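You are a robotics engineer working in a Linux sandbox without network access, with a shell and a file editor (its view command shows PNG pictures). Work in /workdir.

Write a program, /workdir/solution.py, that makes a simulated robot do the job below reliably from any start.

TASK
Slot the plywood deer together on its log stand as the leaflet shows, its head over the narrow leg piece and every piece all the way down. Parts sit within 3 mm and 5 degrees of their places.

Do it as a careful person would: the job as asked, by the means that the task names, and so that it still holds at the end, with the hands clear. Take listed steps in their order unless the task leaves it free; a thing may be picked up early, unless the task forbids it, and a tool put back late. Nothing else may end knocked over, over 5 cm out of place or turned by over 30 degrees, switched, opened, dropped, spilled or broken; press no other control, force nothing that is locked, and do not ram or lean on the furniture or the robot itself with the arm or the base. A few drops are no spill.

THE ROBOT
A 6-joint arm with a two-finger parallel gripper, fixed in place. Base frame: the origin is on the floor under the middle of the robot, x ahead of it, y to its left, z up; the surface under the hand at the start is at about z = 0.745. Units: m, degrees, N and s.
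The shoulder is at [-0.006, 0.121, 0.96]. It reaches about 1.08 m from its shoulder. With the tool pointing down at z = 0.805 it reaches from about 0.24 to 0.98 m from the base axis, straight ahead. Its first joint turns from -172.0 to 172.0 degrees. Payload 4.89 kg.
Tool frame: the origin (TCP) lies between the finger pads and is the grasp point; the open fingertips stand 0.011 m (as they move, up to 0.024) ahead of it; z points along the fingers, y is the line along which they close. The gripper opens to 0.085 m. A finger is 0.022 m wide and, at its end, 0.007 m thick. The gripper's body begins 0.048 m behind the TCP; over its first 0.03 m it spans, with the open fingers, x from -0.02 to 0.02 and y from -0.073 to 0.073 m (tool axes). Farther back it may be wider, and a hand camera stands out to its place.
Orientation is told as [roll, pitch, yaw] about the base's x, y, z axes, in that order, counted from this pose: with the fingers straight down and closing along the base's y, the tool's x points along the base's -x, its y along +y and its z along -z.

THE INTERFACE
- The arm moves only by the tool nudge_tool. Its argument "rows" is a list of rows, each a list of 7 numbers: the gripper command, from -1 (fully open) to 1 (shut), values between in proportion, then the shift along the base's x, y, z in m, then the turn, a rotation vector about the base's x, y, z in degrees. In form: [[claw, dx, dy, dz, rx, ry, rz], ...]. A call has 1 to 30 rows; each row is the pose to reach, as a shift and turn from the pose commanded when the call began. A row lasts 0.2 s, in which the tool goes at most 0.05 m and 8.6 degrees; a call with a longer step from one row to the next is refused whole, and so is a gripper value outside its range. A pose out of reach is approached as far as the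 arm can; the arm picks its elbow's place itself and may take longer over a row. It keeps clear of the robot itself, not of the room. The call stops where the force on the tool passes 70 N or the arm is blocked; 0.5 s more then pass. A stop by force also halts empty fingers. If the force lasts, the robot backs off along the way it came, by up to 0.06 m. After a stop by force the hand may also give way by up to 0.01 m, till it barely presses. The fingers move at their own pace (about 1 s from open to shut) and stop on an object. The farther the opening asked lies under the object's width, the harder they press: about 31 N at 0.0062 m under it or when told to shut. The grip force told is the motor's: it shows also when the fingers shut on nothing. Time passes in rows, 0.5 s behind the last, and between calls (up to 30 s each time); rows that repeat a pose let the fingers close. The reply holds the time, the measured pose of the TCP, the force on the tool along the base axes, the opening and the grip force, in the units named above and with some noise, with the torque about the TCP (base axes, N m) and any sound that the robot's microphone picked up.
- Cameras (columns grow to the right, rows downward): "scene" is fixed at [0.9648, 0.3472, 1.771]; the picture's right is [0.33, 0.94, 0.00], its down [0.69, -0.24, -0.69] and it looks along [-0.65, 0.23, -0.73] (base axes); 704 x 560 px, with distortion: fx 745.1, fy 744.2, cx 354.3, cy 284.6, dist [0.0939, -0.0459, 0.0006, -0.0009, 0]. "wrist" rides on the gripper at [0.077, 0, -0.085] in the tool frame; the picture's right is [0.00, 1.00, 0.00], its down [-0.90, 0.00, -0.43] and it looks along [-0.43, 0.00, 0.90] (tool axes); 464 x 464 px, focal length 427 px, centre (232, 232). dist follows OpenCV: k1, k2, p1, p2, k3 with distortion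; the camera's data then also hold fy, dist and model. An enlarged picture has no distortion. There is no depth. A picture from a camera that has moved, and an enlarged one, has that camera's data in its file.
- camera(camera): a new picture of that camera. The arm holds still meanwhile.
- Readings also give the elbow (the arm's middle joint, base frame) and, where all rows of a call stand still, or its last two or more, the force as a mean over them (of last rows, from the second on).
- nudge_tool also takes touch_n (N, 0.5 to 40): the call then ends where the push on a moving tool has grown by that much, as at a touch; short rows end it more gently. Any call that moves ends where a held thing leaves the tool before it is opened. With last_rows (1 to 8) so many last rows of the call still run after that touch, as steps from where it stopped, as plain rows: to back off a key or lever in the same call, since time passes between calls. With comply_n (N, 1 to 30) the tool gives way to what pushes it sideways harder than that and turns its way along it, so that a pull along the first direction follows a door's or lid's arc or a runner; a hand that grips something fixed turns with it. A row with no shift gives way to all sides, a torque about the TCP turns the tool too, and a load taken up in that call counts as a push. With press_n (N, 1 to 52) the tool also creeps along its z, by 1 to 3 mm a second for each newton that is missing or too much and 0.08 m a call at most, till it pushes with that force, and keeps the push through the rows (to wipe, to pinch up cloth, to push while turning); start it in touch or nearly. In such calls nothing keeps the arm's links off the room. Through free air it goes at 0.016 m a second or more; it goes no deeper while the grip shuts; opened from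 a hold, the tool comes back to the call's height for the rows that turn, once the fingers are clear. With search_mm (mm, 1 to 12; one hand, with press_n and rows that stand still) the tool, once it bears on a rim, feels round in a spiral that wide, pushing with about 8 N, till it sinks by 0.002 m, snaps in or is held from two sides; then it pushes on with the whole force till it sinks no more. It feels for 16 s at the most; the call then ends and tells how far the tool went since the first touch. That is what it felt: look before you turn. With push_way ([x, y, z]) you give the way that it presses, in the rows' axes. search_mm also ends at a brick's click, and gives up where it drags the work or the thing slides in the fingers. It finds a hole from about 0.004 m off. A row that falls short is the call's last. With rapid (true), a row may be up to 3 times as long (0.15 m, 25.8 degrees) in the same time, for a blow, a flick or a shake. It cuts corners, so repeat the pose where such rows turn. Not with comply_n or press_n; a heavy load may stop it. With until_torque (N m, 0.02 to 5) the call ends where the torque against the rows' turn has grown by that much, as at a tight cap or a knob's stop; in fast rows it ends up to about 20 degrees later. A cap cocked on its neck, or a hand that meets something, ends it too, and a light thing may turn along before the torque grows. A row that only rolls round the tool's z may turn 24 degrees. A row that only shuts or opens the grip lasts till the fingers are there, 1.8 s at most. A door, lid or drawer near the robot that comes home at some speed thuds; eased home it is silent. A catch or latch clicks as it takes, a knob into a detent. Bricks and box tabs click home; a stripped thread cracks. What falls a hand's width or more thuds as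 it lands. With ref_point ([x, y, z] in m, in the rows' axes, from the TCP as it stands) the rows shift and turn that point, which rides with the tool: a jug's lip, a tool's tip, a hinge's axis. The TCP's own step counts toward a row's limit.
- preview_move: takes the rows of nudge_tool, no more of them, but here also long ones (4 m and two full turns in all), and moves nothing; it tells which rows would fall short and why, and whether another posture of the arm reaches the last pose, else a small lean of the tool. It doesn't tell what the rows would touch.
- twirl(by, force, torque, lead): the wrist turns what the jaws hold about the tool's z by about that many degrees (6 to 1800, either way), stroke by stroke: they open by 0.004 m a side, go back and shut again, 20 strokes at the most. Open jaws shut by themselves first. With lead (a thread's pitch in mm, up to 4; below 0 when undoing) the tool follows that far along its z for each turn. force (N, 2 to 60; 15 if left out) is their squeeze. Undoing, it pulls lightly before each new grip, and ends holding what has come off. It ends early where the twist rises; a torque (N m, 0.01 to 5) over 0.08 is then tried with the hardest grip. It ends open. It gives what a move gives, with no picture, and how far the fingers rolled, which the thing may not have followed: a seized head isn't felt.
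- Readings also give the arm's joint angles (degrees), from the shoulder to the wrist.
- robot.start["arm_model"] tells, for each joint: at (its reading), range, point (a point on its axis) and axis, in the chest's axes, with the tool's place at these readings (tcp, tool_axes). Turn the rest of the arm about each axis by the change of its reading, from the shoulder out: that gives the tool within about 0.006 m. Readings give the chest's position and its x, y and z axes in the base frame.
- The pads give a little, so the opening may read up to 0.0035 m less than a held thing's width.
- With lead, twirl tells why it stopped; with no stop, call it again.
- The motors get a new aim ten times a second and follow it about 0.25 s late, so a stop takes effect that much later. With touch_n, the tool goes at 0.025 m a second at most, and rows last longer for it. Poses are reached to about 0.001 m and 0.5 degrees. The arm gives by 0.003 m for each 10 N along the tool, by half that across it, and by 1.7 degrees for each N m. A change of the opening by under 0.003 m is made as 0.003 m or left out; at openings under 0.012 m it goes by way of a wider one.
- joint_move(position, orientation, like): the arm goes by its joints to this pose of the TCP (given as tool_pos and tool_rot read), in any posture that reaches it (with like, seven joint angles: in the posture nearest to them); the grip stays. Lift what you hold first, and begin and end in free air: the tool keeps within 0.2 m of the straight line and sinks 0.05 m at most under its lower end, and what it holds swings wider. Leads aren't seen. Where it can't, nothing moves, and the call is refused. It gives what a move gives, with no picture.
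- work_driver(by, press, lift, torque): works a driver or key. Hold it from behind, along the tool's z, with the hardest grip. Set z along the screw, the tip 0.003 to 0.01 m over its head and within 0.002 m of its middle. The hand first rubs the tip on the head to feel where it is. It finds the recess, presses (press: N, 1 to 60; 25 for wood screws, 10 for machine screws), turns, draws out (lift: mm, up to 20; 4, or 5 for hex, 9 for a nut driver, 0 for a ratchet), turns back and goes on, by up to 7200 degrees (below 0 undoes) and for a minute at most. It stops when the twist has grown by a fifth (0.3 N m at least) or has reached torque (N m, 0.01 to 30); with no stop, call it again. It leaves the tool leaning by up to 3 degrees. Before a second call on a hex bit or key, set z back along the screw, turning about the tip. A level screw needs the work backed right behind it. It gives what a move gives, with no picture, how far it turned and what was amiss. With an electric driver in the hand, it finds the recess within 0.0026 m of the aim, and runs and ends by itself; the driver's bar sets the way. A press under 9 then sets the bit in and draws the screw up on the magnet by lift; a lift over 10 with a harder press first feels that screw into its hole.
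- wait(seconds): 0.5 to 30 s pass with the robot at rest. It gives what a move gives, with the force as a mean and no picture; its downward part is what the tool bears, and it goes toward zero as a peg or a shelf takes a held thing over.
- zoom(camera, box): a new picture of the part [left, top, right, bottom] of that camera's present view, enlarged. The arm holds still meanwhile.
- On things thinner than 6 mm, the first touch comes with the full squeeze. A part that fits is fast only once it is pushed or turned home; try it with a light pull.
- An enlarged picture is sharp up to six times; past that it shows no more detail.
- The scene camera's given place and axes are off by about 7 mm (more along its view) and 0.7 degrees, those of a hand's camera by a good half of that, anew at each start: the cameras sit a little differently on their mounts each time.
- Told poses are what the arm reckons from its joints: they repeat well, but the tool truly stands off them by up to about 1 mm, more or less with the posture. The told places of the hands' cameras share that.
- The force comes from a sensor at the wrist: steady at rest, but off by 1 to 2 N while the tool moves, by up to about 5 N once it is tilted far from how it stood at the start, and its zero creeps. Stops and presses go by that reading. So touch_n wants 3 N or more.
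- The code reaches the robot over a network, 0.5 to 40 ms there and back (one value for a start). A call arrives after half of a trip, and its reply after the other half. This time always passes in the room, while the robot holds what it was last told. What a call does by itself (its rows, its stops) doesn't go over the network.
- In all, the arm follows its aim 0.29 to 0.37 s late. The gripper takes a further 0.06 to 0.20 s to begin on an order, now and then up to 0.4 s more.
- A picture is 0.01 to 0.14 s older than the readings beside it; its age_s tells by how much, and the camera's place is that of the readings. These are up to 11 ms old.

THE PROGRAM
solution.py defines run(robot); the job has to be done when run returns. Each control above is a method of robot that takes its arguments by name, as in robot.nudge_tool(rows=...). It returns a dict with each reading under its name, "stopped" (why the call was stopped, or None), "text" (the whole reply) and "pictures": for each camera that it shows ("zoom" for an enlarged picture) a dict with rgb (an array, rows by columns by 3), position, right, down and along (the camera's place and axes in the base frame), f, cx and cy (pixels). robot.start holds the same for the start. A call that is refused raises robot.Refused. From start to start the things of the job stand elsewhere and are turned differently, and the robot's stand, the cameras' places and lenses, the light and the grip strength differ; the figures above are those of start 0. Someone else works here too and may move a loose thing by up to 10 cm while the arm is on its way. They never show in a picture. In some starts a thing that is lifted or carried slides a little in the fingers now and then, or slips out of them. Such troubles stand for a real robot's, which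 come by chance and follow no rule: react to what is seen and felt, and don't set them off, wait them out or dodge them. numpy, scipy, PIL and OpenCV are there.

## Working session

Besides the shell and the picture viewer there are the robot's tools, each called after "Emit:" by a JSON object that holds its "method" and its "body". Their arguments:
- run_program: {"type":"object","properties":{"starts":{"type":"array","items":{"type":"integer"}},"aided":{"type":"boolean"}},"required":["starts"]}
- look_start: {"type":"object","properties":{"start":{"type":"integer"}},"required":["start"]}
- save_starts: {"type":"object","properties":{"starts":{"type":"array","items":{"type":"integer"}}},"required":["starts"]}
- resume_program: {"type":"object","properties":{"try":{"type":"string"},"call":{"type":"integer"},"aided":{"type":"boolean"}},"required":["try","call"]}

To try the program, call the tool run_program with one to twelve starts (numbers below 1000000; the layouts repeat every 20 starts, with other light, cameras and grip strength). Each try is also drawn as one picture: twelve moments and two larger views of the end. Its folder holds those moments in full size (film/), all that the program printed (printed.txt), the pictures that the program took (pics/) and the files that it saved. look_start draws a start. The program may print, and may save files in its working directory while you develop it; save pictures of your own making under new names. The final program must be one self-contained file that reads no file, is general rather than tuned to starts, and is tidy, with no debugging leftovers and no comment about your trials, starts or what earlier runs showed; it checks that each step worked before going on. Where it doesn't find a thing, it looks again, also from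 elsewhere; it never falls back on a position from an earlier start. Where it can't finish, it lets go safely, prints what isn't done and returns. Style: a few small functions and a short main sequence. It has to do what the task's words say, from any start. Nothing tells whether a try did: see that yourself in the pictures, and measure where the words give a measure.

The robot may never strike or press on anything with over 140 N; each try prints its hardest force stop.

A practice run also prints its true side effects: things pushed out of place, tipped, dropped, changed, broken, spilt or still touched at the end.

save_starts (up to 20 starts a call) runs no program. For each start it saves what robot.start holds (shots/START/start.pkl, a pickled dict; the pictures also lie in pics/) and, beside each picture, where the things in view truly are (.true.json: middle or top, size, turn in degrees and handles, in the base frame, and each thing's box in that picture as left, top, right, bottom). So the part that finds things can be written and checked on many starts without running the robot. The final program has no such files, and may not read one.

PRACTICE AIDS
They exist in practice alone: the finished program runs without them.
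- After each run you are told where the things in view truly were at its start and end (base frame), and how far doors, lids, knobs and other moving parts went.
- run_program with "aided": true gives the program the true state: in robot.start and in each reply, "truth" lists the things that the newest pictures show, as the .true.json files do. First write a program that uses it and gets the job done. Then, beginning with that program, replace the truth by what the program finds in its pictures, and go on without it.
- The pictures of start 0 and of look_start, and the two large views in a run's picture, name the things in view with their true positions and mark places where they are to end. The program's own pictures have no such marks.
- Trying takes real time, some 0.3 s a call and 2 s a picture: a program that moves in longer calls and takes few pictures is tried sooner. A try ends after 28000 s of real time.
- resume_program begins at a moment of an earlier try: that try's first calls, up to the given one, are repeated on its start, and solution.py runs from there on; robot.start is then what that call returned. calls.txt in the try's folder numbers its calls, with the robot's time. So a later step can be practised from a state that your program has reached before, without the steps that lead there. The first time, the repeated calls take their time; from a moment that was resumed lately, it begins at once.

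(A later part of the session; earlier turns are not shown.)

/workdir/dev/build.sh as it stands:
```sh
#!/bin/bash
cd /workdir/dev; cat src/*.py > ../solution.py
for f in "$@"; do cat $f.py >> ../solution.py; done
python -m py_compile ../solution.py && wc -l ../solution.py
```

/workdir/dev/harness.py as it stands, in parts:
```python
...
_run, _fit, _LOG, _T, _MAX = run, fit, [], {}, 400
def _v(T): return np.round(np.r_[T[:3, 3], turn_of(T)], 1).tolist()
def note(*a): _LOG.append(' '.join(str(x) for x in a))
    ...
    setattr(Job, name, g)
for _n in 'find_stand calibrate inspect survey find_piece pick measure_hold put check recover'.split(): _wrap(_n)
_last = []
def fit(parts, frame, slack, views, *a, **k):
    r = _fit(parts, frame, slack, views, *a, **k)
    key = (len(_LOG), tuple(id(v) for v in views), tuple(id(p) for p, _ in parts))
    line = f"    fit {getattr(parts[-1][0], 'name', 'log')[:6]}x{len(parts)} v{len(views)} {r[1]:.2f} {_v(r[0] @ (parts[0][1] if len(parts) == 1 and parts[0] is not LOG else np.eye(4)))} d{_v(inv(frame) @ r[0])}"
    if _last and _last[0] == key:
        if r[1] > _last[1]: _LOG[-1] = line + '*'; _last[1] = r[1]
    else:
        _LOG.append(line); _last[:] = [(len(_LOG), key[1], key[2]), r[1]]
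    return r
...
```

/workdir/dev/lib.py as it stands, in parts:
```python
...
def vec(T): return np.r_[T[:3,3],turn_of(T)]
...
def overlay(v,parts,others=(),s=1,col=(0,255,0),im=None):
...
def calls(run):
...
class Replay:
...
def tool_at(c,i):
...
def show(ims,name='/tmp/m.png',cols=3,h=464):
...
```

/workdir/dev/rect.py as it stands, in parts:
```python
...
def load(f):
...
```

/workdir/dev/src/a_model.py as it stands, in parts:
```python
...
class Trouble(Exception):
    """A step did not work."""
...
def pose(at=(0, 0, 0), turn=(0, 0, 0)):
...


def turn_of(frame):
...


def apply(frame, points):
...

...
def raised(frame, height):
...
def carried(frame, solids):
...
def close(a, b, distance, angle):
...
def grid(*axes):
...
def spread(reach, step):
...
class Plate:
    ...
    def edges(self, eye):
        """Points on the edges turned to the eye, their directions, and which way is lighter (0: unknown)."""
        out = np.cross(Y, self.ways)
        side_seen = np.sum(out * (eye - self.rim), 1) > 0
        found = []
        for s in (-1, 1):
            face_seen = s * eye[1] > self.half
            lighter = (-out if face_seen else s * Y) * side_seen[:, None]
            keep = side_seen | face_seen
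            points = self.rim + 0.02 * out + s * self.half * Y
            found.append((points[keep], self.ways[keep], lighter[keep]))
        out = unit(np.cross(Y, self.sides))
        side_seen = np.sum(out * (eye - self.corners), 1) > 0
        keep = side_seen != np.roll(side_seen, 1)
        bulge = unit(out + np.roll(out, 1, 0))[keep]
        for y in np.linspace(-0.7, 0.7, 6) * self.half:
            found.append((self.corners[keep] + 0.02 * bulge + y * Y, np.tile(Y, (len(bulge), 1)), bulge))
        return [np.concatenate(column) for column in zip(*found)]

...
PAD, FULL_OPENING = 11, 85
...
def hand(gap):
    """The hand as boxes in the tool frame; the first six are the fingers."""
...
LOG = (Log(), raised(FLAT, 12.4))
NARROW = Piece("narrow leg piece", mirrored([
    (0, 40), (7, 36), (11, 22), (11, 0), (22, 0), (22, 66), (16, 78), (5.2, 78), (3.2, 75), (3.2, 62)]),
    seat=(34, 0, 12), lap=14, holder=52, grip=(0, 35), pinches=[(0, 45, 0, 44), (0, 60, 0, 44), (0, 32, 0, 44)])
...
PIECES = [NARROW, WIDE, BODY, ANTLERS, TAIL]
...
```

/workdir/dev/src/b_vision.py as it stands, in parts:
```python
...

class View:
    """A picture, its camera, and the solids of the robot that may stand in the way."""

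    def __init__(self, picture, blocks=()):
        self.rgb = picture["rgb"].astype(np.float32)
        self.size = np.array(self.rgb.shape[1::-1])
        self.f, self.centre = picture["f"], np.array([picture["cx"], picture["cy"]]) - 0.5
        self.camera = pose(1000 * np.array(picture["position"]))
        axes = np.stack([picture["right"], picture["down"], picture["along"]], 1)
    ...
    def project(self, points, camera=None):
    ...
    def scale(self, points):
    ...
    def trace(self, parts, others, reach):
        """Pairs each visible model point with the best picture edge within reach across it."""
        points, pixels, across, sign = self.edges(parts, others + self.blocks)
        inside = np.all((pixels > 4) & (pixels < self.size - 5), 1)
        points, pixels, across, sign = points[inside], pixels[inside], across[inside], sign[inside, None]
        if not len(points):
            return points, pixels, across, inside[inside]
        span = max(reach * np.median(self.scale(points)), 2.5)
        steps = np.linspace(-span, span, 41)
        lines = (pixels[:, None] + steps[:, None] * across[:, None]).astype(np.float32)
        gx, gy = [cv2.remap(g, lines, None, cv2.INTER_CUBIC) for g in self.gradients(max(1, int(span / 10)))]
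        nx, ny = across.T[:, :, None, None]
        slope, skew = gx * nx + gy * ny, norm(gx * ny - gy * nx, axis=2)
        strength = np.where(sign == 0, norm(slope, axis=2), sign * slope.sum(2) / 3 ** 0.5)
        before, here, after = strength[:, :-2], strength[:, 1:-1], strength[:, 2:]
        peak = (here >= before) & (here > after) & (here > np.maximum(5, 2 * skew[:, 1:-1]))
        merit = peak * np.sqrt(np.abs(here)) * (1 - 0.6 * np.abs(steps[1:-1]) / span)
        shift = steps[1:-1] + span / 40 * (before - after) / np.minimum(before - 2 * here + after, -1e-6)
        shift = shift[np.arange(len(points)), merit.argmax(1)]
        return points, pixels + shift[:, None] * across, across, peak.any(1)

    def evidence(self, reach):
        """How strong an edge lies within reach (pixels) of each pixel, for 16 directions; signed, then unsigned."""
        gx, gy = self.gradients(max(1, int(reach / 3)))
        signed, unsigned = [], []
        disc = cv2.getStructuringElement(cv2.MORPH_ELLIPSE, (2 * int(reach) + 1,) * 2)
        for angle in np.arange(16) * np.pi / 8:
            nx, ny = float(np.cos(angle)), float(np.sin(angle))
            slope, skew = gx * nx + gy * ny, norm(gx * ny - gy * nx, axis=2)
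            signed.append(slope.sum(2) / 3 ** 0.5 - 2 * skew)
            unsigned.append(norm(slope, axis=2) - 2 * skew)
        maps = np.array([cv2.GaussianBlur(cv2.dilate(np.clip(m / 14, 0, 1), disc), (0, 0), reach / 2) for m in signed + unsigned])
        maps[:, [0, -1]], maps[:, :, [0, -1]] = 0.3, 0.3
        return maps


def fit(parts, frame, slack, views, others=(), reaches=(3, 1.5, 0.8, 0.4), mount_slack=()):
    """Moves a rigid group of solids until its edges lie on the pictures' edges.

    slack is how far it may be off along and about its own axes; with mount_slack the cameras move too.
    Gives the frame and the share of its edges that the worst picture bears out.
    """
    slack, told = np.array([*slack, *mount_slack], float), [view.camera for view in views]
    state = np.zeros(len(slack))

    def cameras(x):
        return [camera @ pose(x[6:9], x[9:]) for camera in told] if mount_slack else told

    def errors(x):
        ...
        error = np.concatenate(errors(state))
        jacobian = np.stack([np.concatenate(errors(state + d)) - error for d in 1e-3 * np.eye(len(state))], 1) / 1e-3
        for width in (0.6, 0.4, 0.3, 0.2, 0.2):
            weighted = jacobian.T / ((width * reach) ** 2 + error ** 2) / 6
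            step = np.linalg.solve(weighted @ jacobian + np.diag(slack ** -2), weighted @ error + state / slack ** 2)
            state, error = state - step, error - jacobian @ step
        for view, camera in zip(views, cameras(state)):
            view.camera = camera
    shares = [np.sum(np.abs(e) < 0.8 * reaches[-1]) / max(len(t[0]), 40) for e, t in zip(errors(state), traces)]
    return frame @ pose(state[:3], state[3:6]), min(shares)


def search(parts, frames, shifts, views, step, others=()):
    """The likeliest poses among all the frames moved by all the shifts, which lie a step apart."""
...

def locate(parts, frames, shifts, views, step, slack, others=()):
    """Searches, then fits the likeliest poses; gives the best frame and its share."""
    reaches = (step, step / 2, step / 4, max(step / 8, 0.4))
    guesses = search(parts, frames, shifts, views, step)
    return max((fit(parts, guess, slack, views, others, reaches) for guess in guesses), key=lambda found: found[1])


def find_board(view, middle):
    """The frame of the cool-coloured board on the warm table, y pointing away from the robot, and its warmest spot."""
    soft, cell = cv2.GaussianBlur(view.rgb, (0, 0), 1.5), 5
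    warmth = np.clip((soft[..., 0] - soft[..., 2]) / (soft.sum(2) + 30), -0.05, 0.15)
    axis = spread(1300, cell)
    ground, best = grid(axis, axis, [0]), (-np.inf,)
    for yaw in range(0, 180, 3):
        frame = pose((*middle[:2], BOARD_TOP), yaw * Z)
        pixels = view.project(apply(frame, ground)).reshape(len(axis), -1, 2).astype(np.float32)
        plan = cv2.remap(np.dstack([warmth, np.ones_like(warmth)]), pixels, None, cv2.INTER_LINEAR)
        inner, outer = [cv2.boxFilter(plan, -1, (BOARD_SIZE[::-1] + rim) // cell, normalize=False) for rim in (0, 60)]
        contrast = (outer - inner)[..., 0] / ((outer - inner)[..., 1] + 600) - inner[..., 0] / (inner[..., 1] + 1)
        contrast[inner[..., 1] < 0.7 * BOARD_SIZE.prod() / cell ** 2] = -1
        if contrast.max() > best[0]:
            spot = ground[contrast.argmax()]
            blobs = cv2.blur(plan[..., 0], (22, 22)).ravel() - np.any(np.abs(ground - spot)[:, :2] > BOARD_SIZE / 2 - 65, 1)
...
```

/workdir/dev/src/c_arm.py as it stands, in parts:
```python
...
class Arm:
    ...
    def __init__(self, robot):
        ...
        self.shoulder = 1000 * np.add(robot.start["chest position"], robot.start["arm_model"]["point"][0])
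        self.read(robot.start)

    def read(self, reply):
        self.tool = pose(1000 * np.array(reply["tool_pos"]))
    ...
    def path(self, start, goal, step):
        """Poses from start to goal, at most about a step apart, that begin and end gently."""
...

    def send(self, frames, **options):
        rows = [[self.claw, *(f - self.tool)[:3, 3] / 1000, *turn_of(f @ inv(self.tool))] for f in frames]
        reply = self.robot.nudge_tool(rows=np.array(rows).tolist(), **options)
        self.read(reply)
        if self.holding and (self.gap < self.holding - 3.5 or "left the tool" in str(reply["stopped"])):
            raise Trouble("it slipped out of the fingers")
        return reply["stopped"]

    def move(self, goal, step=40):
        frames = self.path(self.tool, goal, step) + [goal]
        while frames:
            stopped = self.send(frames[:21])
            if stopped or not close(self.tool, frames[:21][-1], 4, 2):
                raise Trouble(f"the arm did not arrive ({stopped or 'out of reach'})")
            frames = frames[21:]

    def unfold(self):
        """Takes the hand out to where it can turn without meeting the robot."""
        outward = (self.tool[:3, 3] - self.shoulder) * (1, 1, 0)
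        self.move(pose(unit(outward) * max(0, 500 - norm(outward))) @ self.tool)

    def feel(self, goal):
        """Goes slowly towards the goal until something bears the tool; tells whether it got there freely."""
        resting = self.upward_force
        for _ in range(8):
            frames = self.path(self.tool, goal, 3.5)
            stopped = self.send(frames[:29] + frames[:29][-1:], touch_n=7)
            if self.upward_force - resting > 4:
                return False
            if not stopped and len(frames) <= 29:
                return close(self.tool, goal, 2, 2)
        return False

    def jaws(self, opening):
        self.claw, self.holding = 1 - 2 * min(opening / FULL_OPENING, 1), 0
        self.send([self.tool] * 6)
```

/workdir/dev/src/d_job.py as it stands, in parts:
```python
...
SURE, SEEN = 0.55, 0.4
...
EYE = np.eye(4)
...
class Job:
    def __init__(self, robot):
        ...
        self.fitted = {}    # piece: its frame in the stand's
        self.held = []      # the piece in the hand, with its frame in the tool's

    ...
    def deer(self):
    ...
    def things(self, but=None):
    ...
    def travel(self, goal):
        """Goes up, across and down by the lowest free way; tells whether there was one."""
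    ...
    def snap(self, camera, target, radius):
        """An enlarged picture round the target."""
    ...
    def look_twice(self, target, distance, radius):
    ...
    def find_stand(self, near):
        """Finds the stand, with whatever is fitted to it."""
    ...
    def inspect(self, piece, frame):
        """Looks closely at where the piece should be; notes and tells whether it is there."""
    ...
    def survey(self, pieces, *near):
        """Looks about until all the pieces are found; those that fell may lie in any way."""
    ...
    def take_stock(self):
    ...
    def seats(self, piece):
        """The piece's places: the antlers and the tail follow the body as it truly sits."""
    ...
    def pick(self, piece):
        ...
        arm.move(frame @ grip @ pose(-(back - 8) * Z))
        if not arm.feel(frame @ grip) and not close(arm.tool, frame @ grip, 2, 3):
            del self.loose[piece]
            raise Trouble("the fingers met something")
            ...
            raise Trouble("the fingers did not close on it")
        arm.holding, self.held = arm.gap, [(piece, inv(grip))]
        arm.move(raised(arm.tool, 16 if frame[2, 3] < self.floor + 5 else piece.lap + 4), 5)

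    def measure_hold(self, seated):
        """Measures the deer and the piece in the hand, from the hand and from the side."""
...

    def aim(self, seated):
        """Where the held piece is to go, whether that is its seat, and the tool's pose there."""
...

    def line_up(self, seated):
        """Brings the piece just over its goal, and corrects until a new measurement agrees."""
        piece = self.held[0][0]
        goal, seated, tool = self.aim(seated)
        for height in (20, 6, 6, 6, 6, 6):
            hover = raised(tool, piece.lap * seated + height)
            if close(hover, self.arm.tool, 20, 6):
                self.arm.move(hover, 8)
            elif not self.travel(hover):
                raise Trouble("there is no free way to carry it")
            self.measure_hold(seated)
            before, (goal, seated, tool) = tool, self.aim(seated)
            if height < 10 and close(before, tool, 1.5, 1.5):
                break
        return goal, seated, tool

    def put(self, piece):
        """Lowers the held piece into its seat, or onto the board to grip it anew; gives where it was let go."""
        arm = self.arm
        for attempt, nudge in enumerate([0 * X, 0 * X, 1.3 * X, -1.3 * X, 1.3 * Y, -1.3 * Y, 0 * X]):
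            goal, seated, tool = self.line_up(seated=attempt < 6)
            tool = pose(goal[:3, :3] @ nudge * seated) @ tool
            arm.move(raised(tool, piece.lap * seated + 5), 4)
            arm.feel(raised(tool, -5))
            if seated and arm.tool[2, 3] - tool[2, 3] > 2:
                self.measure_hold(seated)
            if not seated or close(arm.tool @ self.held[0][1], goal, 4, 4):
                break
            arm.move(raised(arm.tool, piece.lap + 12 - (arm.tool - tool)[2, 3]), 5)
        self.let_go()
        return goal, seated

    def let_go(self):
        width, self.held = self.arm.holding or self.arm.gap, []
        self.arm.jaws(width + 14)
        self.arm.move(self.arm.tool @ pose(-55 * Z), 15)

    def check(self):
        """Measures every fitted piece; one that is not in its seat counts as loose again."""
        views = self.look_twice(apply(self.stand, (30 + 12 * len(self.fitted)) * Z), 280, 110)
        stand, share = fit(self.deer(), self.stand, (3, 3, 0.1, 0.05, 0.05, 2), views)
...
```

View /tmp/m.png

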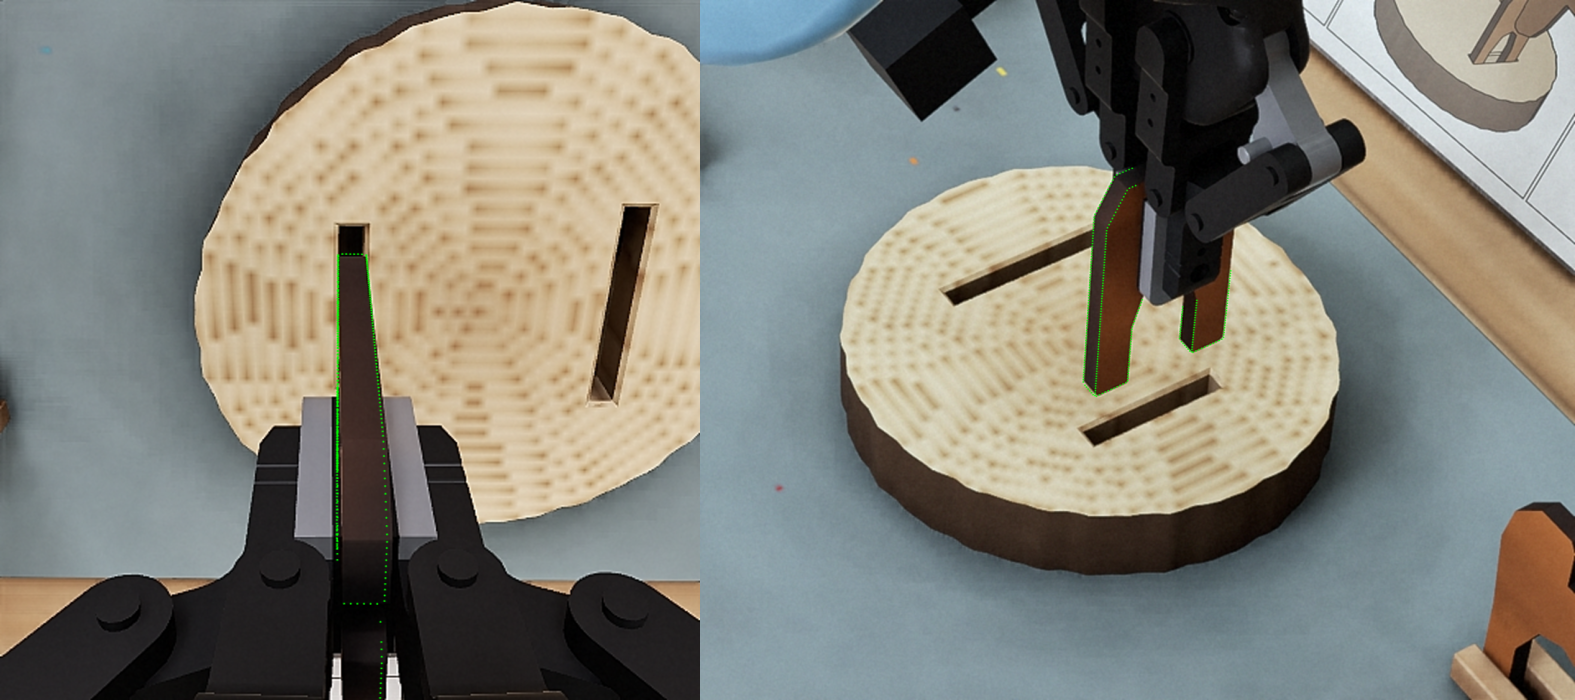

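```bash
cd /workdir/dev && cat > t7.py <<'E'
import lib
from lib import *
c=calls('019_start8'); rp=Replay(c,51); job=Job(rp); job.last_seen={}
job.take_stock(); fr0=job.loose[NARROW]
try: job.pick(NARROW)
except Stop: pass
pickle.dump((job.mount,job.stand,fr0,job.held[0][1]),open('/tmp/st.pkl','wb'))
print(vec(job.mount),vec(job.stand),vec(fr0))
E
python t7.py; python - <<'E'
p='src/a_model.py'; s=open(p).read()
s=s.replace("face_seen = s * eye[1] > self.half","face_seen = s * eye[1] > self.half + 0.05 * norm(eye)")
open(p,'w').write(s)
p='src/b_vision.py'; s=open(p).read()
s=s.replace("Gives the frame and the share of its edges that the worst picture bears out.","Gives the frame and the share of its edges that the pictures bear out; a poor picture weighs most.")
s=s.replace("""    shares = [np.sum(np.abs(e) < 0.8 * reaches[-1]) / max(len(t[0]), 40) for e, t in zip(errors(state), traces)]
    return frame @ pose(state[:3], state[3:6]), min(shares)""","""    agreeing = np.array([np.sum(np.abs(error) < 0.8 * reaches[-1]) + 0.1 for error in errors(state)])
    return frame @ pose(state[:3], state[3:6]), 1 / np.mean([max(len(trace[0]), 40) for trace in traces] / agreeing)""")
open(p,'w').write(s)
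E
cat > t8.py <<'E'
from lib import *
c=calls('019_start8'); mount,stand,fr0,hold=pickle.load(open('/tmp/st.pkl','rb'))
print('hold nominal',vec(hold),'from measured tool',vec(inv(tool_at(c,50))@fr0))
for i in (55,58,61,64,67):
    tool=tool_at(c,i); H=carried(tool,hand(6)); P=[(NARROW,tool@hold)]
    w=View(c[i][2]['pictures']['zoom'],H[:6]+P); w.camera=w.camera@mount; s=View(c[i+1][2]['pictures']['zoom'],H+P)
    st,q=fit([LOG],stand,(2,2,.1,.05,.05,1),[w]); seen,q2=fit([LOG],pose((-12,2,-4))@st,(10,10,10,.7,.7,.7),[s]); s.camera=st@inv(seen)@s.camera
    w.blocks.pop(); s.blocks.pop(); pads=tool@pose(12*Z); parts=[(NARROW,inv(pads)@tool@hold)]
    out=[]
    for vs in ([w],[s],[w,s]):
        f,q=fit(parts,pads,(3,.1,3,.3,4,.3),vs,[],(1.5,.8,.4)); out.append(np.r_[vec(inv(tool@hold)@f@parts[0][1]),q])
    print(i,vec(st)[:2],*out)
E
python t8.py
```

```text
[-4.55 -1.92 -2.84  0.04  0.07  0.08] [298.83 679.28 754.23   0.01  -0.06   0.12] [ 128.94  613.7   754.37    0.15   -0.07 -179.87]
hold nominal [   0.      0.     59.19   -0.   -180.     -0.  ] from measured tool [  -0.08    1.1    58.73    1.52 -179.7     0.38]
55 [298.85 678.88] [-1.53  0.56  2.41  0.47 -2.21 -0.63  0.59] [-1.63  0.34  1.09  0.39  0.17  0.38  0.68] [-1.12  0.9   0.41  0.66 -0.09 -0.07  0.54]
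58 [298.88 679.1 ] [-8.28 -0.07  1.64  0.06  0.91  0.43  0.56] [-1.54  0.02  0.7   0.    0.41  0.44  0.66] [-1.55 -0.    0.74  0.1   0.31  0.51  0.43]
61 [298.85 679.51] [-5.99  0.16 -0.67  0.29 -0.65  0.24  0.61] [-1.08  0.38  0.82  0.44  0.27  0.33  0.72] [-1.17  0.28  0.95  0.39  0.31  0.41  0.4 ]
64 [298.86 679.17] [-8.5  -0.22  3.43 -0.13  2.11  0.3   0.67] [-1.13  0.41  0.75  0.48  0.32  0.4   0.73] [-1.49 -0.05  1.37  0.14  0.54  0.63  0.41]
67 [298.82 679.18] [-10.6   -0.33   5.93  -0.19   1.4    0.67   0.65] [-1.21  0.37  0.99  0.42  0.16  0.34  0.68] [-1.59 -0.12  1.65  0.15  0.35  0.65  0.49]
```

```bash
cd /workdir/dev && cat >> lib.py <<'E'
def inl(v,parts,others=(),s=2,tol=0.32):
    im=overlay(v,[],s=s); pts,pix,ac,seen=v.trace(list(parts),list(others),0.4); p0=v.project(pts); e=np.sum((p0-pix)*ac,1)/v.scale(pts)
    for p,ee,ok in zip(p0,e,seen): cv2.circle(im,tuple(int(x) for x in np.round(((p+.5)*s-.5)*16)),12,(0,255,0) if ok and abs(ee)<tol else (0,255,255) if ok else (255,0,255),-1,cv2.LINE_AA,4)
    return im
E
cat >> t8.py <<'E'
    if i==58:
        a=cv2.convertScaleAbs(inl(w,P,s=3)[350:1392,450:950],alpha=1.7); b=inl(s,P,s=3)[300:1000,800:1400]
        show([a,b],h=900)
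E
python t8.py >/dev/null && echo ok
```

```text
ok
```

View /tmp/m.png

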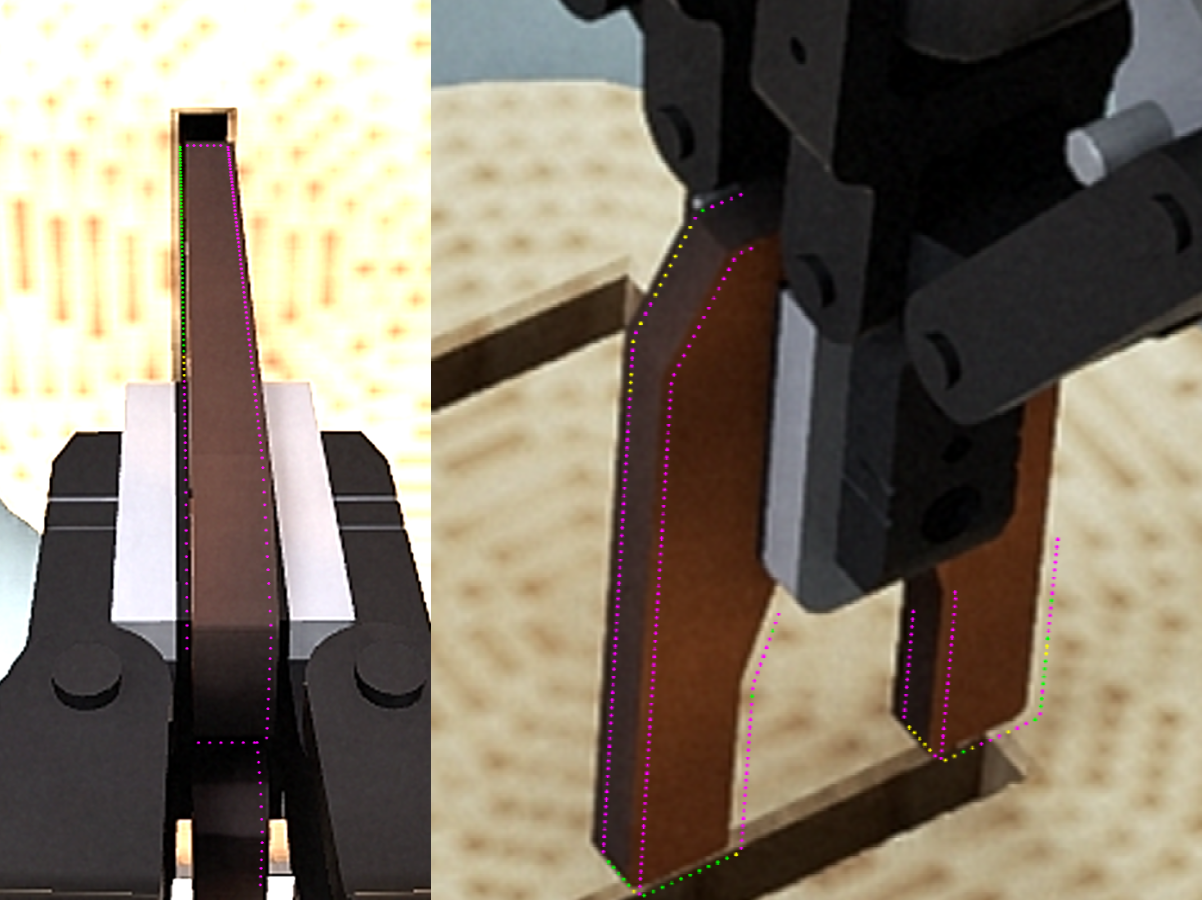

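```bash
cd /workdir/dev && sed -i 's/(3,.1,3,.3,4,.3),vs,\[\],(1.5,.8,.4)/(3,.8,3,.4,4,.4),vs,[],(2,1,.6,.4)/' t8.py && cat >> t8.py <<'E'
        P2=carried(f,parts); a=cv2.convertScaleAbs(inl(w,P2,s=3)[350:1392,450:950],alpha=1.7); b=inl(s,P2,s=3)[300:1000,800:1400]
        show([a,b],h=700)
E
python t8.py
```

```text
hold nominal [   0.      0.     59.19   -0.   -180.     -0.  ] from measured tool [  -0.08    1.1    58.73    1.52 -179.7     0.38]
55 [298.85 678.88] [-1.97  0.78  1.97  0.14 -0.03  0.16  0.56] [-0.77  1.41 -0.32  0.39  0.09  0.31  0.68] [-1.14  0.94  0.28  0.13  0.29  0.33  0.6 ]
58 [298.88 679.1 ] [-7.91 -0.24  1.07  0.29 -0.44 -0.28  0.6 ] [-1.04  0.66 -0.12 -0.01  0.38  0.41  0.67] [-1.14  0.54 -0.28 -0.23  0.58  0.37  0.46]
61 [298.85 679.51] [-5.82  0.18 -1.08  0.38 -1.08  0.15  0.6 ] [-0.28  1.43 -0.6   0.45  0.19  0.29  0.73] [-0.73  0.83  0.2   0.02  0.51  0.4   0.56]
64 [298.86 679.17] [-7.83 -0.33  2.97  0.36 -1.54 -0.24  0.71] [-0.34  1.48 -0.69  0.5   0.24  0.36  0.74] [-0.73  0.93  0.03  0.13  0.49  0.49  0.55]
67 [298.82 679.18] [-10.59  -0.35   0.44   0.12  -0.15   0.3    0.68] [-0.39  1.46 -0.51  0.44  0.06  0.3   0.68] [-1.64 -0.18  1.75  0.21  0.33  0.51  0.5 ]
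```

View /tmp/m.png

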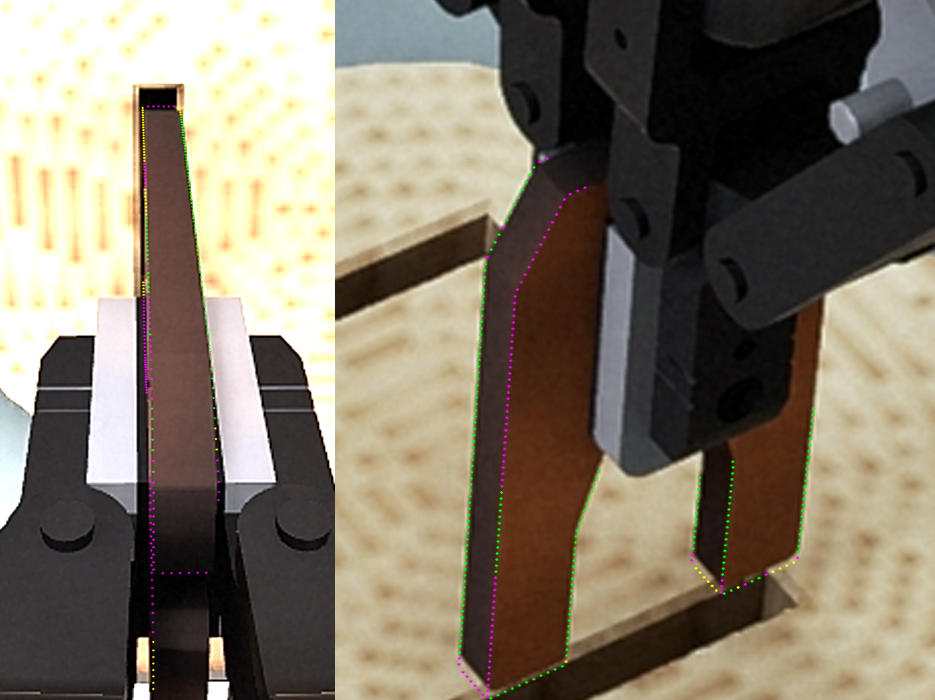

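```bash
cd /workdir/dev && python - <<'E'
p='src/b_vision.py'; s=open(p).read()
s=s.replace("sign * slope.sum(2) / 3 ** 0.5)","sign * (slope @ LIGHTNESS))").replace("slope.sum(2) / 3 ** 0.5 - 2 * skew","slope @ LIGHTNESS - 2 * skew")
s=s.replace("np.maximum(5, 2 * skew","np.maximum(4, 2 * skew")
s=s.replace("class View:","LIGHTNESS = np.float32([1.3, 0.3, 0])  # the burnt edges differ most from the faces in red\n\n\nclass View:")
open(p,'w').write(s)
p='src/c_arm.py'; s=open(p).read()
s=s.replace("""        self.read(robot.start)
""","""        self.read(robot.start)
        self.commanded = self.tool
""")
a=s.index("    def send("); b=s.index("    def unfold")
s=s[:a]+'''    def send(self, frames, **options):
        """Runs one call; gives why it fell short, if it did."""
        rows = [[self.claw, *(f - self.commanded)[:3, 3] / 1000, *turn_of(f @ inv(self.commanded))] for f in frames]
        reply = self.robot.nudge_tool(rows=np.array(rows).tolist(), **options)
        self.read(reply)
        short = reply["stopped"] or (None if close(self.tool, frames[-1], 6, 3) else "out of reach")
        # The tool lands a little off each aim, so the reckoning follows its readings only in part.
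        error = inv(frames[-1]) @ self.tool
        self.commanded = self.tool if short else frames[-1] @ pose(0.3 * error[:3, 3], 0.3 * turn_of(error))
        if self.holding and (self.gap < self.holding - 3.5 or "left the tool" in str(short)):
            raise Trouble("it slipped out of the fingers")
        return short

    def move(self, goal, step=40):
        frames = self.path(self.commanded, goal, step) + [goal]
        for first in range(0, len(frames), 21):
            short = self.send(frames[first:first + 21])
            if short:
                raise Trouble(f"the arm did not arrive ({short})")

'''+s[b:]
a=s.index("    def feel(")
s=s[:a]+'''    def feel(self, goal):
        """Goes slowly down to the goal, or until something bears the tool; then it takes the load off."""
        resting = self.upward_force
        for _ in range(8):
            frames = self.path(self.commanded, goal, 4)
            short = self.send(frames[:29] + frames[:29][-1:], touch_n=7)
            load = self.upward_force - resting
            if load > 4:
                self.send([raised(self.commanded, 0.45 * (load - 1))] * 2)
                self.commanded = self.tool
            if load > 4 or (not short and len(frames) <= 29):
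                return

    def jaws(self, opening):
        self.claw, self.holding = 1 - 2 * min(opening / FULL_OPENING, 1), 0
        self.send([self.commanded] * 6)


'''
open(p,'w').write(s)
p='src/d_job.py'; s=open(p).read()
s=s.replace("        self.held = []      #","        self.last_seen = {}  # piece: its frame when it was last loose or in the hand\n        self.held = []      #")
s=s.replace("""        if not arm.feel(frame @ grip) and not close(arm.tool, frame @ grip, 2, 3):""","""        arm.feel(frame @ grip)
        if not close(arm.tool, frame @ grip, 2, 3):""")
s=s.replace("""        arm.holding, self.held = arm.gap, [(piece, inv(grip))]
""","""        hold = inv(arm.tool) @ frame
        hold = pose((hold - inv(grip))[:3, 3] * (1, 0, 1)) @ inv(grip)
        arm.holding, self.held = arm.gap, [(piece, hold)]
""")
a=s.index("    def measure_hold("); b=s.index("    def aim(")
s=s[:a]+'''    def side_view(self, target):
        """A picture from the fixed camera, its place corrected by the deer that it shows; none if that is hidden."""
        view, slack = self.snap("scene", (target + apply(self.stand, 26 * Z)) / 2, 100), (10, 10, 10, 0.7, 0.7, 0.7)
        guesses = search(self.deer(), [self.stand], grid(spread(45, 3), spread(45, 3), [0]), [view], 3, view.blocks)
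        seen, share = best_fit(self.deer(), guesses[:4], slack, [view])
        view.camera = self.stand @ inv(seen) @ view.camera
        return [view] if share > SURE else []

    def measure_hold(self, seated):
        """Measures the deer and the piece in the hand, which may have slid, from the hand and from the side."""
        (piece, hold), tool = self.held[0], self.arm.tool
        foot = apply(tool @ hold, piece.middle * (1, 1, 0.3))
        views = [self.snap("wrist", foot, norm(piece.high - piece.low) / 3 + 45)]
        if seated:
            stand, share = fit(self.deer(), self.stand, (2, 2, 0.1, 0.05, 0.05, 1), views)
            if share < SEEN:
                self.find_stand(self.stand[:3, 3])
                return
            self.stand = stand
            views += self.side_view(foot)
        for view in views:
            view.blocks.pop()
        pads, play = tool @ pose(12 * Z), 0.3 if self.arm.holding < 8 else 2
        parts = [(piece, inv(pads) @ tool @ hold)]
        kept, kept_share = fit(parts, pads, (0.3, 0.4, 0.3, play, 0.2, play), views, self.things(), (1.5, 0.8, 0.5))
        frames = [kept @ pose(turn=angle * Y) for angle in spread(27, 3)]
        shifts = grid(spread(6, 2), [0], np.arange(-2, 17, 2)) @ pads[:3, :3].T
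        guesses = search(parts, frames, shifts, views, 2, views[0].blocks)
        slid, share = best_fit(parts, guesses, (3, 0.3, 3, play, 4, play), views, self.things(), (2, 1, 0.5))
        self.held = [(piece, inv(tool) @ (slid if share > kept_share + 0.25 / len(views) ** 2 else kept) @ parts[0][1])]

'''+s[b:]
a=s.index("    def line_up(")
s=s[:a]+'''    def line_up(self, seated):
        """Brings the piece over its goal, and corrects until a new measurement agrees."""
        piece = self.held[0][0]
        goal, seated, tool = self.aim(seated)
        for _ in range(4):
            hover = raised(tool, piece.lap * seated + 22)
            if close(hover, self.arm.tool, 20, 15):
                self.arm.move(hover, 10)
            elif not self.travel(hover):
                raise Trouble("there is no free way to carry it")
            self.measure_hold(seated)
            before, (goal, seated, tool) = tool, self.aim(seated)
            if close(before, tool, 2, 2):
                break
        return goal, seated, tool

    def put(self, piece):
        """Lowers the held piece into its seat, or onto the board to grip it anew; tells whether it is the seat."""
        arm = self.arm
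        for attempt, nudge in enumerate([0 * X, 0 * X, 1.3 * X, -1.3 * X, 1.3 * Y, -1.3 * Y, 0 * X]):
            goal, seated, tool = self.line_up(seated=attempt < 6)
            tool = pose(goal[:3, :3] @ nudge * seated) @ tool
            arm.move(raised(tool, piece.lap * seated + 12), 6)
            arm.feel(raised(tool, -6))
            if seated and arm.tool[2, 3] - tool[2, 3] > 3:
                self.measure_hold(seated)
            if not seated or close(arm.tool @ self.held[0][1], goal, 4.5, 4):
                break
            arm.move(raised(arm.tool, piece.lap + 15 - (arm.tool - tool)[2, 3]), 6)
        self.let_go()
        self.last_seen[piece] = goal
        return seated

    def let_go(self):
        for piece, hold in self.held:
            self.last_seen[piece] = self.arm.tool @ hold
        width, self.held = self.arm.holding or self.arm.gap, []
        self.arm.jaws(width + 14)
        self.arm.move(self.arm.tool @ pose(-55 * Z), 15)

    def check(self, *new):
        """Measures the deer, with a piece that was just let go in it; what is not in its seat is not fitted."""
        self.fitted.update({piece: inv(self.stand) @ self.last_seen[piece] for piece in new})
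        views = self.look_twice(apply(self.stand, (30 + 12 * len(self.fitted)) * Z), 280, 110)
        stand, share = fit(self.deer(), self.stand, (3, 3, 0.1, 0.05, 0.05, 2), views)
        if share > SEEN / 2:
            self.stand = stand
        for piece, own in list(self.fitted.items()):
            frame, share = fit([(piece, EYE)], self.stand @ own, [2] * 6, views, self.things(piece), (2, 1, 0.5))
            self.fitted[piece], self.last_seen[piece] = inv(self.stand) @ frame, frame
            if share < SEEN or not any(close(self.fitted[piece], seat, 2.2, 4) for seat in piece.seats):
                del self.fitted[piece]

    def fit_in(self, piece):
        if piece not in self.loose:
            self.find_again(piece)
        frame = self.last_seen[piece] = self.loose[piece]
        if any(close(frame, seat, 2.2, 4) for seat in self.seats(piece)):
            del self.loose[piece]
            return self.check(piece)
        self.pick(piece)
        if self.put(piece):
            self.check(piece)

    def find_again(self, piece):
        """Looks where the piece was, then in its seat if that is near, then further afield."""
        frame = self.last_seen[piece]
        seat = min(self.seats(piece), key=lambda seat: norm(turn_of(seat @ inv(frame))))
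        if close(frame, seat, 70, 40) and self.inspect(piece, seat):
            return
        if frame[2, 3] > self.floor + 30 or not self.inspect(piece, frame):
            self.survey([piece], apply(frame, piece.middle))


def run(robot):
    job = Job(robot)
    job.take_stock()
    for _ in range(16):
        todo = [piece for piece in PIECES if piece not in job.fitted]
        if not todo:
            break
        try:
            job.fit_in(todo[0])
        except Trouble as trouble:
            print(f"{todo[0].name}: {trouble}")
            job.let_go()
    print("not done:", [piece.name for piece in PIECES if piece not in job.fitted])
'''
open(p,'w').write(s)
p='src/b_vision.py'; s=open(p).read()
a=s.index("def locate("); b=s.index("def find_board")
s=s[:a]+'''def best_fit(parts, guesses, *how):
    return max((fit(parts, guess, *how) for guess in guesses), key=lambda found: found[1])


def locate(parts, frames, shifts, views, step, slack, others=()):
    """Searches, then fits the likeliest poses; gives the best frame and its share."""
    reaches = (step, step / 2, step / 4, max(step / 8, 0.4))
    return best_fit(parts, search(parts, frames, shifts, views, step), slack, views, others, reaches)


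'''+s[b:]
open(p,'w').write(s)
p='harness.py'; s=open(p).read()
s=s.replace("put check recover","put check find_again").replace("{}, 400","{}, 260")
s=s.replace("key = (len(_LOG), tuple(id(v) for v in views), tuple(id(p) for p, _ in parts))","key = (len(_LOG), (tuple(id(v) for v in views), tuple(slack)), tuple(id(p) for p, _ in parts))")
s=s.replace("def _v(T): return np.round(np.r_[T[:3, 3], turn_of(T)], 1).tolist()","def _v(T): return '(' + ' '.join(f'{x:.1f}' for x in np.r_[T[:3, 3], turn_of(T)]).replace('-0.0', '0').replace('.0 ', ' ') + ')'")
open(p,'w').write(s)
E
python t8.py; ./build.sh harness
```

```text
hold nominal [   0.      0.     59.19   -0.   -180.     -0.  ] from measured tool [  -0.08    1.1    58.73    1.52 -179.7     0.38]
55 [298.84 678.9 ] [-1.92  0.79  1.94  0.15 -0.07  0.16  0.54] [-0.75  1.42 -0.31  0.38  0.06  0.26  0.8 ] [-1.12  0.94  0.29  0.17  0.23  0.29  0.65]
58 [298.88 679.11] [-7.47 -0.06  1.05  0.32 -1.03  0.14  0.62] [-0.99  0.73 -0.12 -0.03  0.36  0.32  0.78] [-1.06  0.64 -0.27 -0.11  0.43  0.28  0.51]
61 [298.84 679.53] [-5.76  0.17 -1.1   0.38 -1.23  0.14  0.61] [-0.24  1.47 -0.65  0.46  0.14  0.24  0.81] [-0.72  0.82  0.21  0.02  0.46  0.37  0.6 ]
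64 [298.86 679.18] [-7.85 -0.34  3.08  0.35 -1.53 -0.25  0.71] [-0.3   1.53 -0.74  0.52  0.19  0.32  0.82] [-0.72  0.96 -0.01  0.18  0.43  0.44  0.6 ]
67 [298.82 679.18] [-9.7  -0.4   4.28  0.14 -1.02  0.08  0.75] [-0.42  1.45 -0.48  0.42  0.01  0.23  0.81] [-1.67 -0.2   1.79  0.21  0.25  0.45  0.52]
925 ../solution.py
```

Emit:
{"method": "run_program", "body": {"starts": [8]}}

```text
start 8: the program ran to its end; ended at 366 s after 185 calls; force stops 0; side effects: none; picture: runs/020_start8/film.png
truly, at the start (base frame, m): narrow leg piece middle [0.13, 0.615, 0.793], turned 0.0 degrees; wide leg piece middle [0.47, 0.72, 0.793], turned 0.0 degrees; deer body middle [0.1, 0.72, 0.791], turned 0.0 degrees; antler piece middle [0.535, 0.615, 0.784], turned 0.0 degrees; deer tail middle [0.44, 0.595, 0.773], turned 0.0 degrees; deer kit board middle [0.3, 0.645, 0.754], turned 0.0 degrees; slotted log stand middle [0.3, 0.679, 0.767], turned 0.0 degrees
truly, at the end (base frame, m): narrow leg piece middle [0.335, 0.68, 0.805], turned -90.0 degrees; wide leg piece middle [0.267, 0.68, 0.805], turned 90.0 degrees; deer body middle [0.315, 0.68, 0.849], turned 0.0 degrees; antler piece middle [0.358, 0.68, 0.895], turned -90.0 degrees; deer tail middle [0.249, 0.681, 0.844], turned -90.0 degrees; slotted log stand middle [0.301, 0.679, 0.767], turned 0.0 degrees; deer kit board middle [0.3, 0.645, 0.754], turned 0.0 degrees; deer leaflet middle [0.3, 0.939, 0.878], turned 2.0 degrees
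not done: []
cpu 25 calls 186
```

```bash
cd /workdir; sed -n '36,200p' runs/020_start8/log.txt | cut -c1-110
```

```text
[44] inspect tail
    fit tailx1 v2 0.96 (438.9 594.3 754.6 0.3 0 -179.9) d(-0.1 0.1 0.1 0.1 0.2 -0.1)
[48] pick narrow leg piece
    fit narrowx1 v1 0.69 (129.5 614.1 754.6 0.1 -0.2 -179.9) d(0.5 0.5 0 -0.1 0 0)
[56] put narrow leg piece
[59] measure_hold
    fit logx1 v1 0.98 (298.9 679.4 754.4 0 0 0.0) d(0 0.1 0 0 0 -0.1)
    fit logx1 v1 0.94 (286.6 681 749.8 0.2 -0.1 0.1) d(-3.2 1.7 -4.6 0.2 0 0.1)
    fit narrowx1 v2 0.69 (332.3 679.9 802.4 -0.4 -0.4 90.0) d(0.2 0.8 0.4 0.3 0.1 -0.1)
    fit narrowx1 v2 0.68 (332.3 679.9 802.2 -0.5 -0.4 90.2) d(3.7 0.1 2.6 0.1 -6 -0.2)*
[72] check narrow leg piece
    fit narrowx2 v2 0.80 (298.8 679.2 754.4 0 -0.1 0.0) d(-0.1 -0.2 0.1 0 0 0)
    fit narrowx1 v2 0.81 (332.5 679 766.6 0 0.2 89.9) d(-0.2 0.3 0.1 0.2 0.1 -0.1)
[76] pick wide leg piece
    fit wide lx1 v1 0.89 (468.7 719.5 754.7 0.1 0 0.2) d(0 0.4 0 0.1 0 0.1)
[83] put wide leg piece
[86] measure_hold
    fit narrowx2 v1 0.85 (299.1 679.2 754.5 0 -0.1 0.0) d(0.3 0 0 0 0 0.0)
    fit narrowx2 v1 0.95 (284.9 682.6 747.7 0.4 0.2 0.4) d(-5.2 3.4 -6.7 0.5 0.3 0.3)
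    fit wide lx1 v2 0.76 (264 679.7 802.3 -0.2 0.1 90.0) d(-0.4 0.4 -0.1 -0.1 0.3 0.1)
    fit wide lx1 v2 0.74 (264 679.7 802.3 -0.3 0.2 90.0) d(3.7 0 2.4 0 -5.9 0.0)*
[99] check wide leg piece
    fit wide lx3 v2 0.75 (299.7 679.1 754.3 0 0 0.3) d(0.6 -0.1 -0.1 0 0 0.2)
    fit narrowx1 v2 0.78 (333.2 678.9 766.5 0 0.3 89.9) d(-0.1 0.2 0.1 0 0.1 -0.2)
    fit wide lx1 v2 0.89 (265.8 678.9 766.3 -0.1 0 90.2) d(0 -0.1 0 -0.1 0 -0.1)
[103] pick body
    fit bodyx1 v1 0.89 (84.1 719.4 754.5 0.1 -0.1 0.1) d(0.2 0.5 0 0 0 0.1)
[111] put body
[113] measure_hold
    fit wide lx3 v1 0.74 (299.3 679.1 754.3 0 0 0.3) d(-0.4 0.1 0 0 0.1 0.0)
    fit wide lx3 v1 0.92 (285.7 682.1 748.1 0.3 0.3 0.7) d(-4.6 3 -6.3 0.4 0.2 0.4)
    fit bodyx1 v2 0.85 (300 678.6 865.9 -0.2 -0.2 0.2) d(0.4 -0.4 -0.1 0 -0.1 -0.1)
    fit bodyx1 v2 0.85 (300 678.6 865.9 -0.2 -0.2 0.2) d(1.8 0 -4.1 0 3 0)*
[126] check body
    fit bodyx4 v2 0.76 (299.5 679.4 754.5 -0.1 -0.1 0.2) d(0.2 0.3 0.1 -0.1 -0.1 -0.1)
    fit narrowx1 v2 0.77 (333 679.1 766.3 0 0.4 89.9) d(-0.2 -0.1 -0.3 0.1 0 0.0)
    fit wide lx1 v2 0.82 (265.6 679.4 766.3 -0.1 -0.2 90.1) d(0.1 0 -0.2 -0.1 -0.1 0.1)
    fit bodyx1 v2 0.84 (299.5 679.7 812.6 0.3 -0.2 0.1) d(0.1 0.1 0.2 0.4 -0.1 -0.1)
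[130] pick antlers
    fit antlerx1 v1 0.88 (533.8 614.3 754.2 0.1 -0.3 -179.9) d(-0.1 0 0 -0.1 0 0)
[138] put antlers
[140] measure_hold
    fit bodyx4 v1 0.80 (299.8 679.3 754.5 -0.1 -0.1 0.2) d(0.3 -0.1 0 0 0 0.1)
    fit bodyx4 v1 0.81 (285.9 682.4 748.3 0.2 0.3 0.5) d(-4.9 3.2 -6.2 0.3 0.4 0.3)
    fit antlerx1 v2 0.64 (355.7 678.8 910.3 0.3 -0.6 90.1) d(1.4 0.7 -0.7 0.2 0 -0.1)
    fit antlerx1 v2 0.67 (355.8 678.7 910.4 0.2 -0.7 90.0) d(2.4 -0.1 1.5 0.1 8.9 0.0)*
[153] check antlers
    fit antlerx5 v2 0.76 (299.2 679 754.4 -0.2 -0.1 0.3) d(-0.6 -0.3 0 -0.1 0 0.1)
    fit narrowx1 v2 0.75 (332.7 678.9 766.7 -0.1 0.4 89.9) d(0.1 0.1 0.4 0 -0.1 -0.2)
    fit wide lx1 v2 0.80 (265.2 678.9 766.6 -0.1 0.1 90.2) d(-0.1 0.1 0.4 0.2 0.1 -0.1)
    fit bodyx1 v2 0.86 (299.2 679.3 812.7 0.2 -0.1 0.3) d(0 0 0 0 0.1 0.0)
    fit antlerx1 v2 0.72 (355.9 679.5 865.6 -0.1 0 90.3) d(0 0.1 -0.1 0.2 0.2 0.0)
[157] pick tail
    fit tailx1 v1 0.98 (439.3 594.6 754.6 -0.3 0 179.8) d(0.4 0.2 0 0 0 -0.2)
[166] put tail
[169] measure_hold
    fit antlerx5 v1 0.86 (299.6 679.2 754.4 -0.2 -0.1 0.3) d(0.4 0.2 0 0 0 0)
    fit antlerx5 v1 0.85 (285.4 682.6 747.7 0.1 0.2 0.7) d(-5.1 3.5 -6.7 0.4 0.3 0.4)
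    fit tailx1 v2 0.68 (246.5 678.5 866.3 0 0.1 90.5) d(0.5 0.3 -0.1 -0.3 0 0)
    fit tailx1 v2 0.69 (246.4 678.6 866.2 0.6 -0.3 90.5) d(-3.4 -0.1 2.6 -0.2 8.4 0)*
[182] check tail
    fit tailx6 v2 0.76 (299.6 679 754.2 -0.2 -0.1 -0.1) d(0 -0.2 -0.2 0 0 -0.4)
    fit narrowx1 v2 0.76 (332.8 678.6 766.5 0 0.7 89.9) d(-0.1 0.3 0 0.2 0.2 0.4)
    fit wide lx1 v2 0.82 (265.6 679.2 766.4 -0.1 0 90.1) d(0 0.1 0 0 0 0.3)
    fit bodyx1 v2 0.85 (299.5 679.3 812.5 0.2 -0.1 -0.2) d(0 -0.1 0.1 0 0 -0.1)
    fit antlerx1 v2 0.73 (356.3 679 865.4 0 0 89.9) d(-0.1 0 0 0 0 0.0)
    fit tailx1 v2 0.75 (247.6 679.5 825.4 -0.2 0.1 90.1) d(0.1 -0.1 0 0 0.4 0.3)
```

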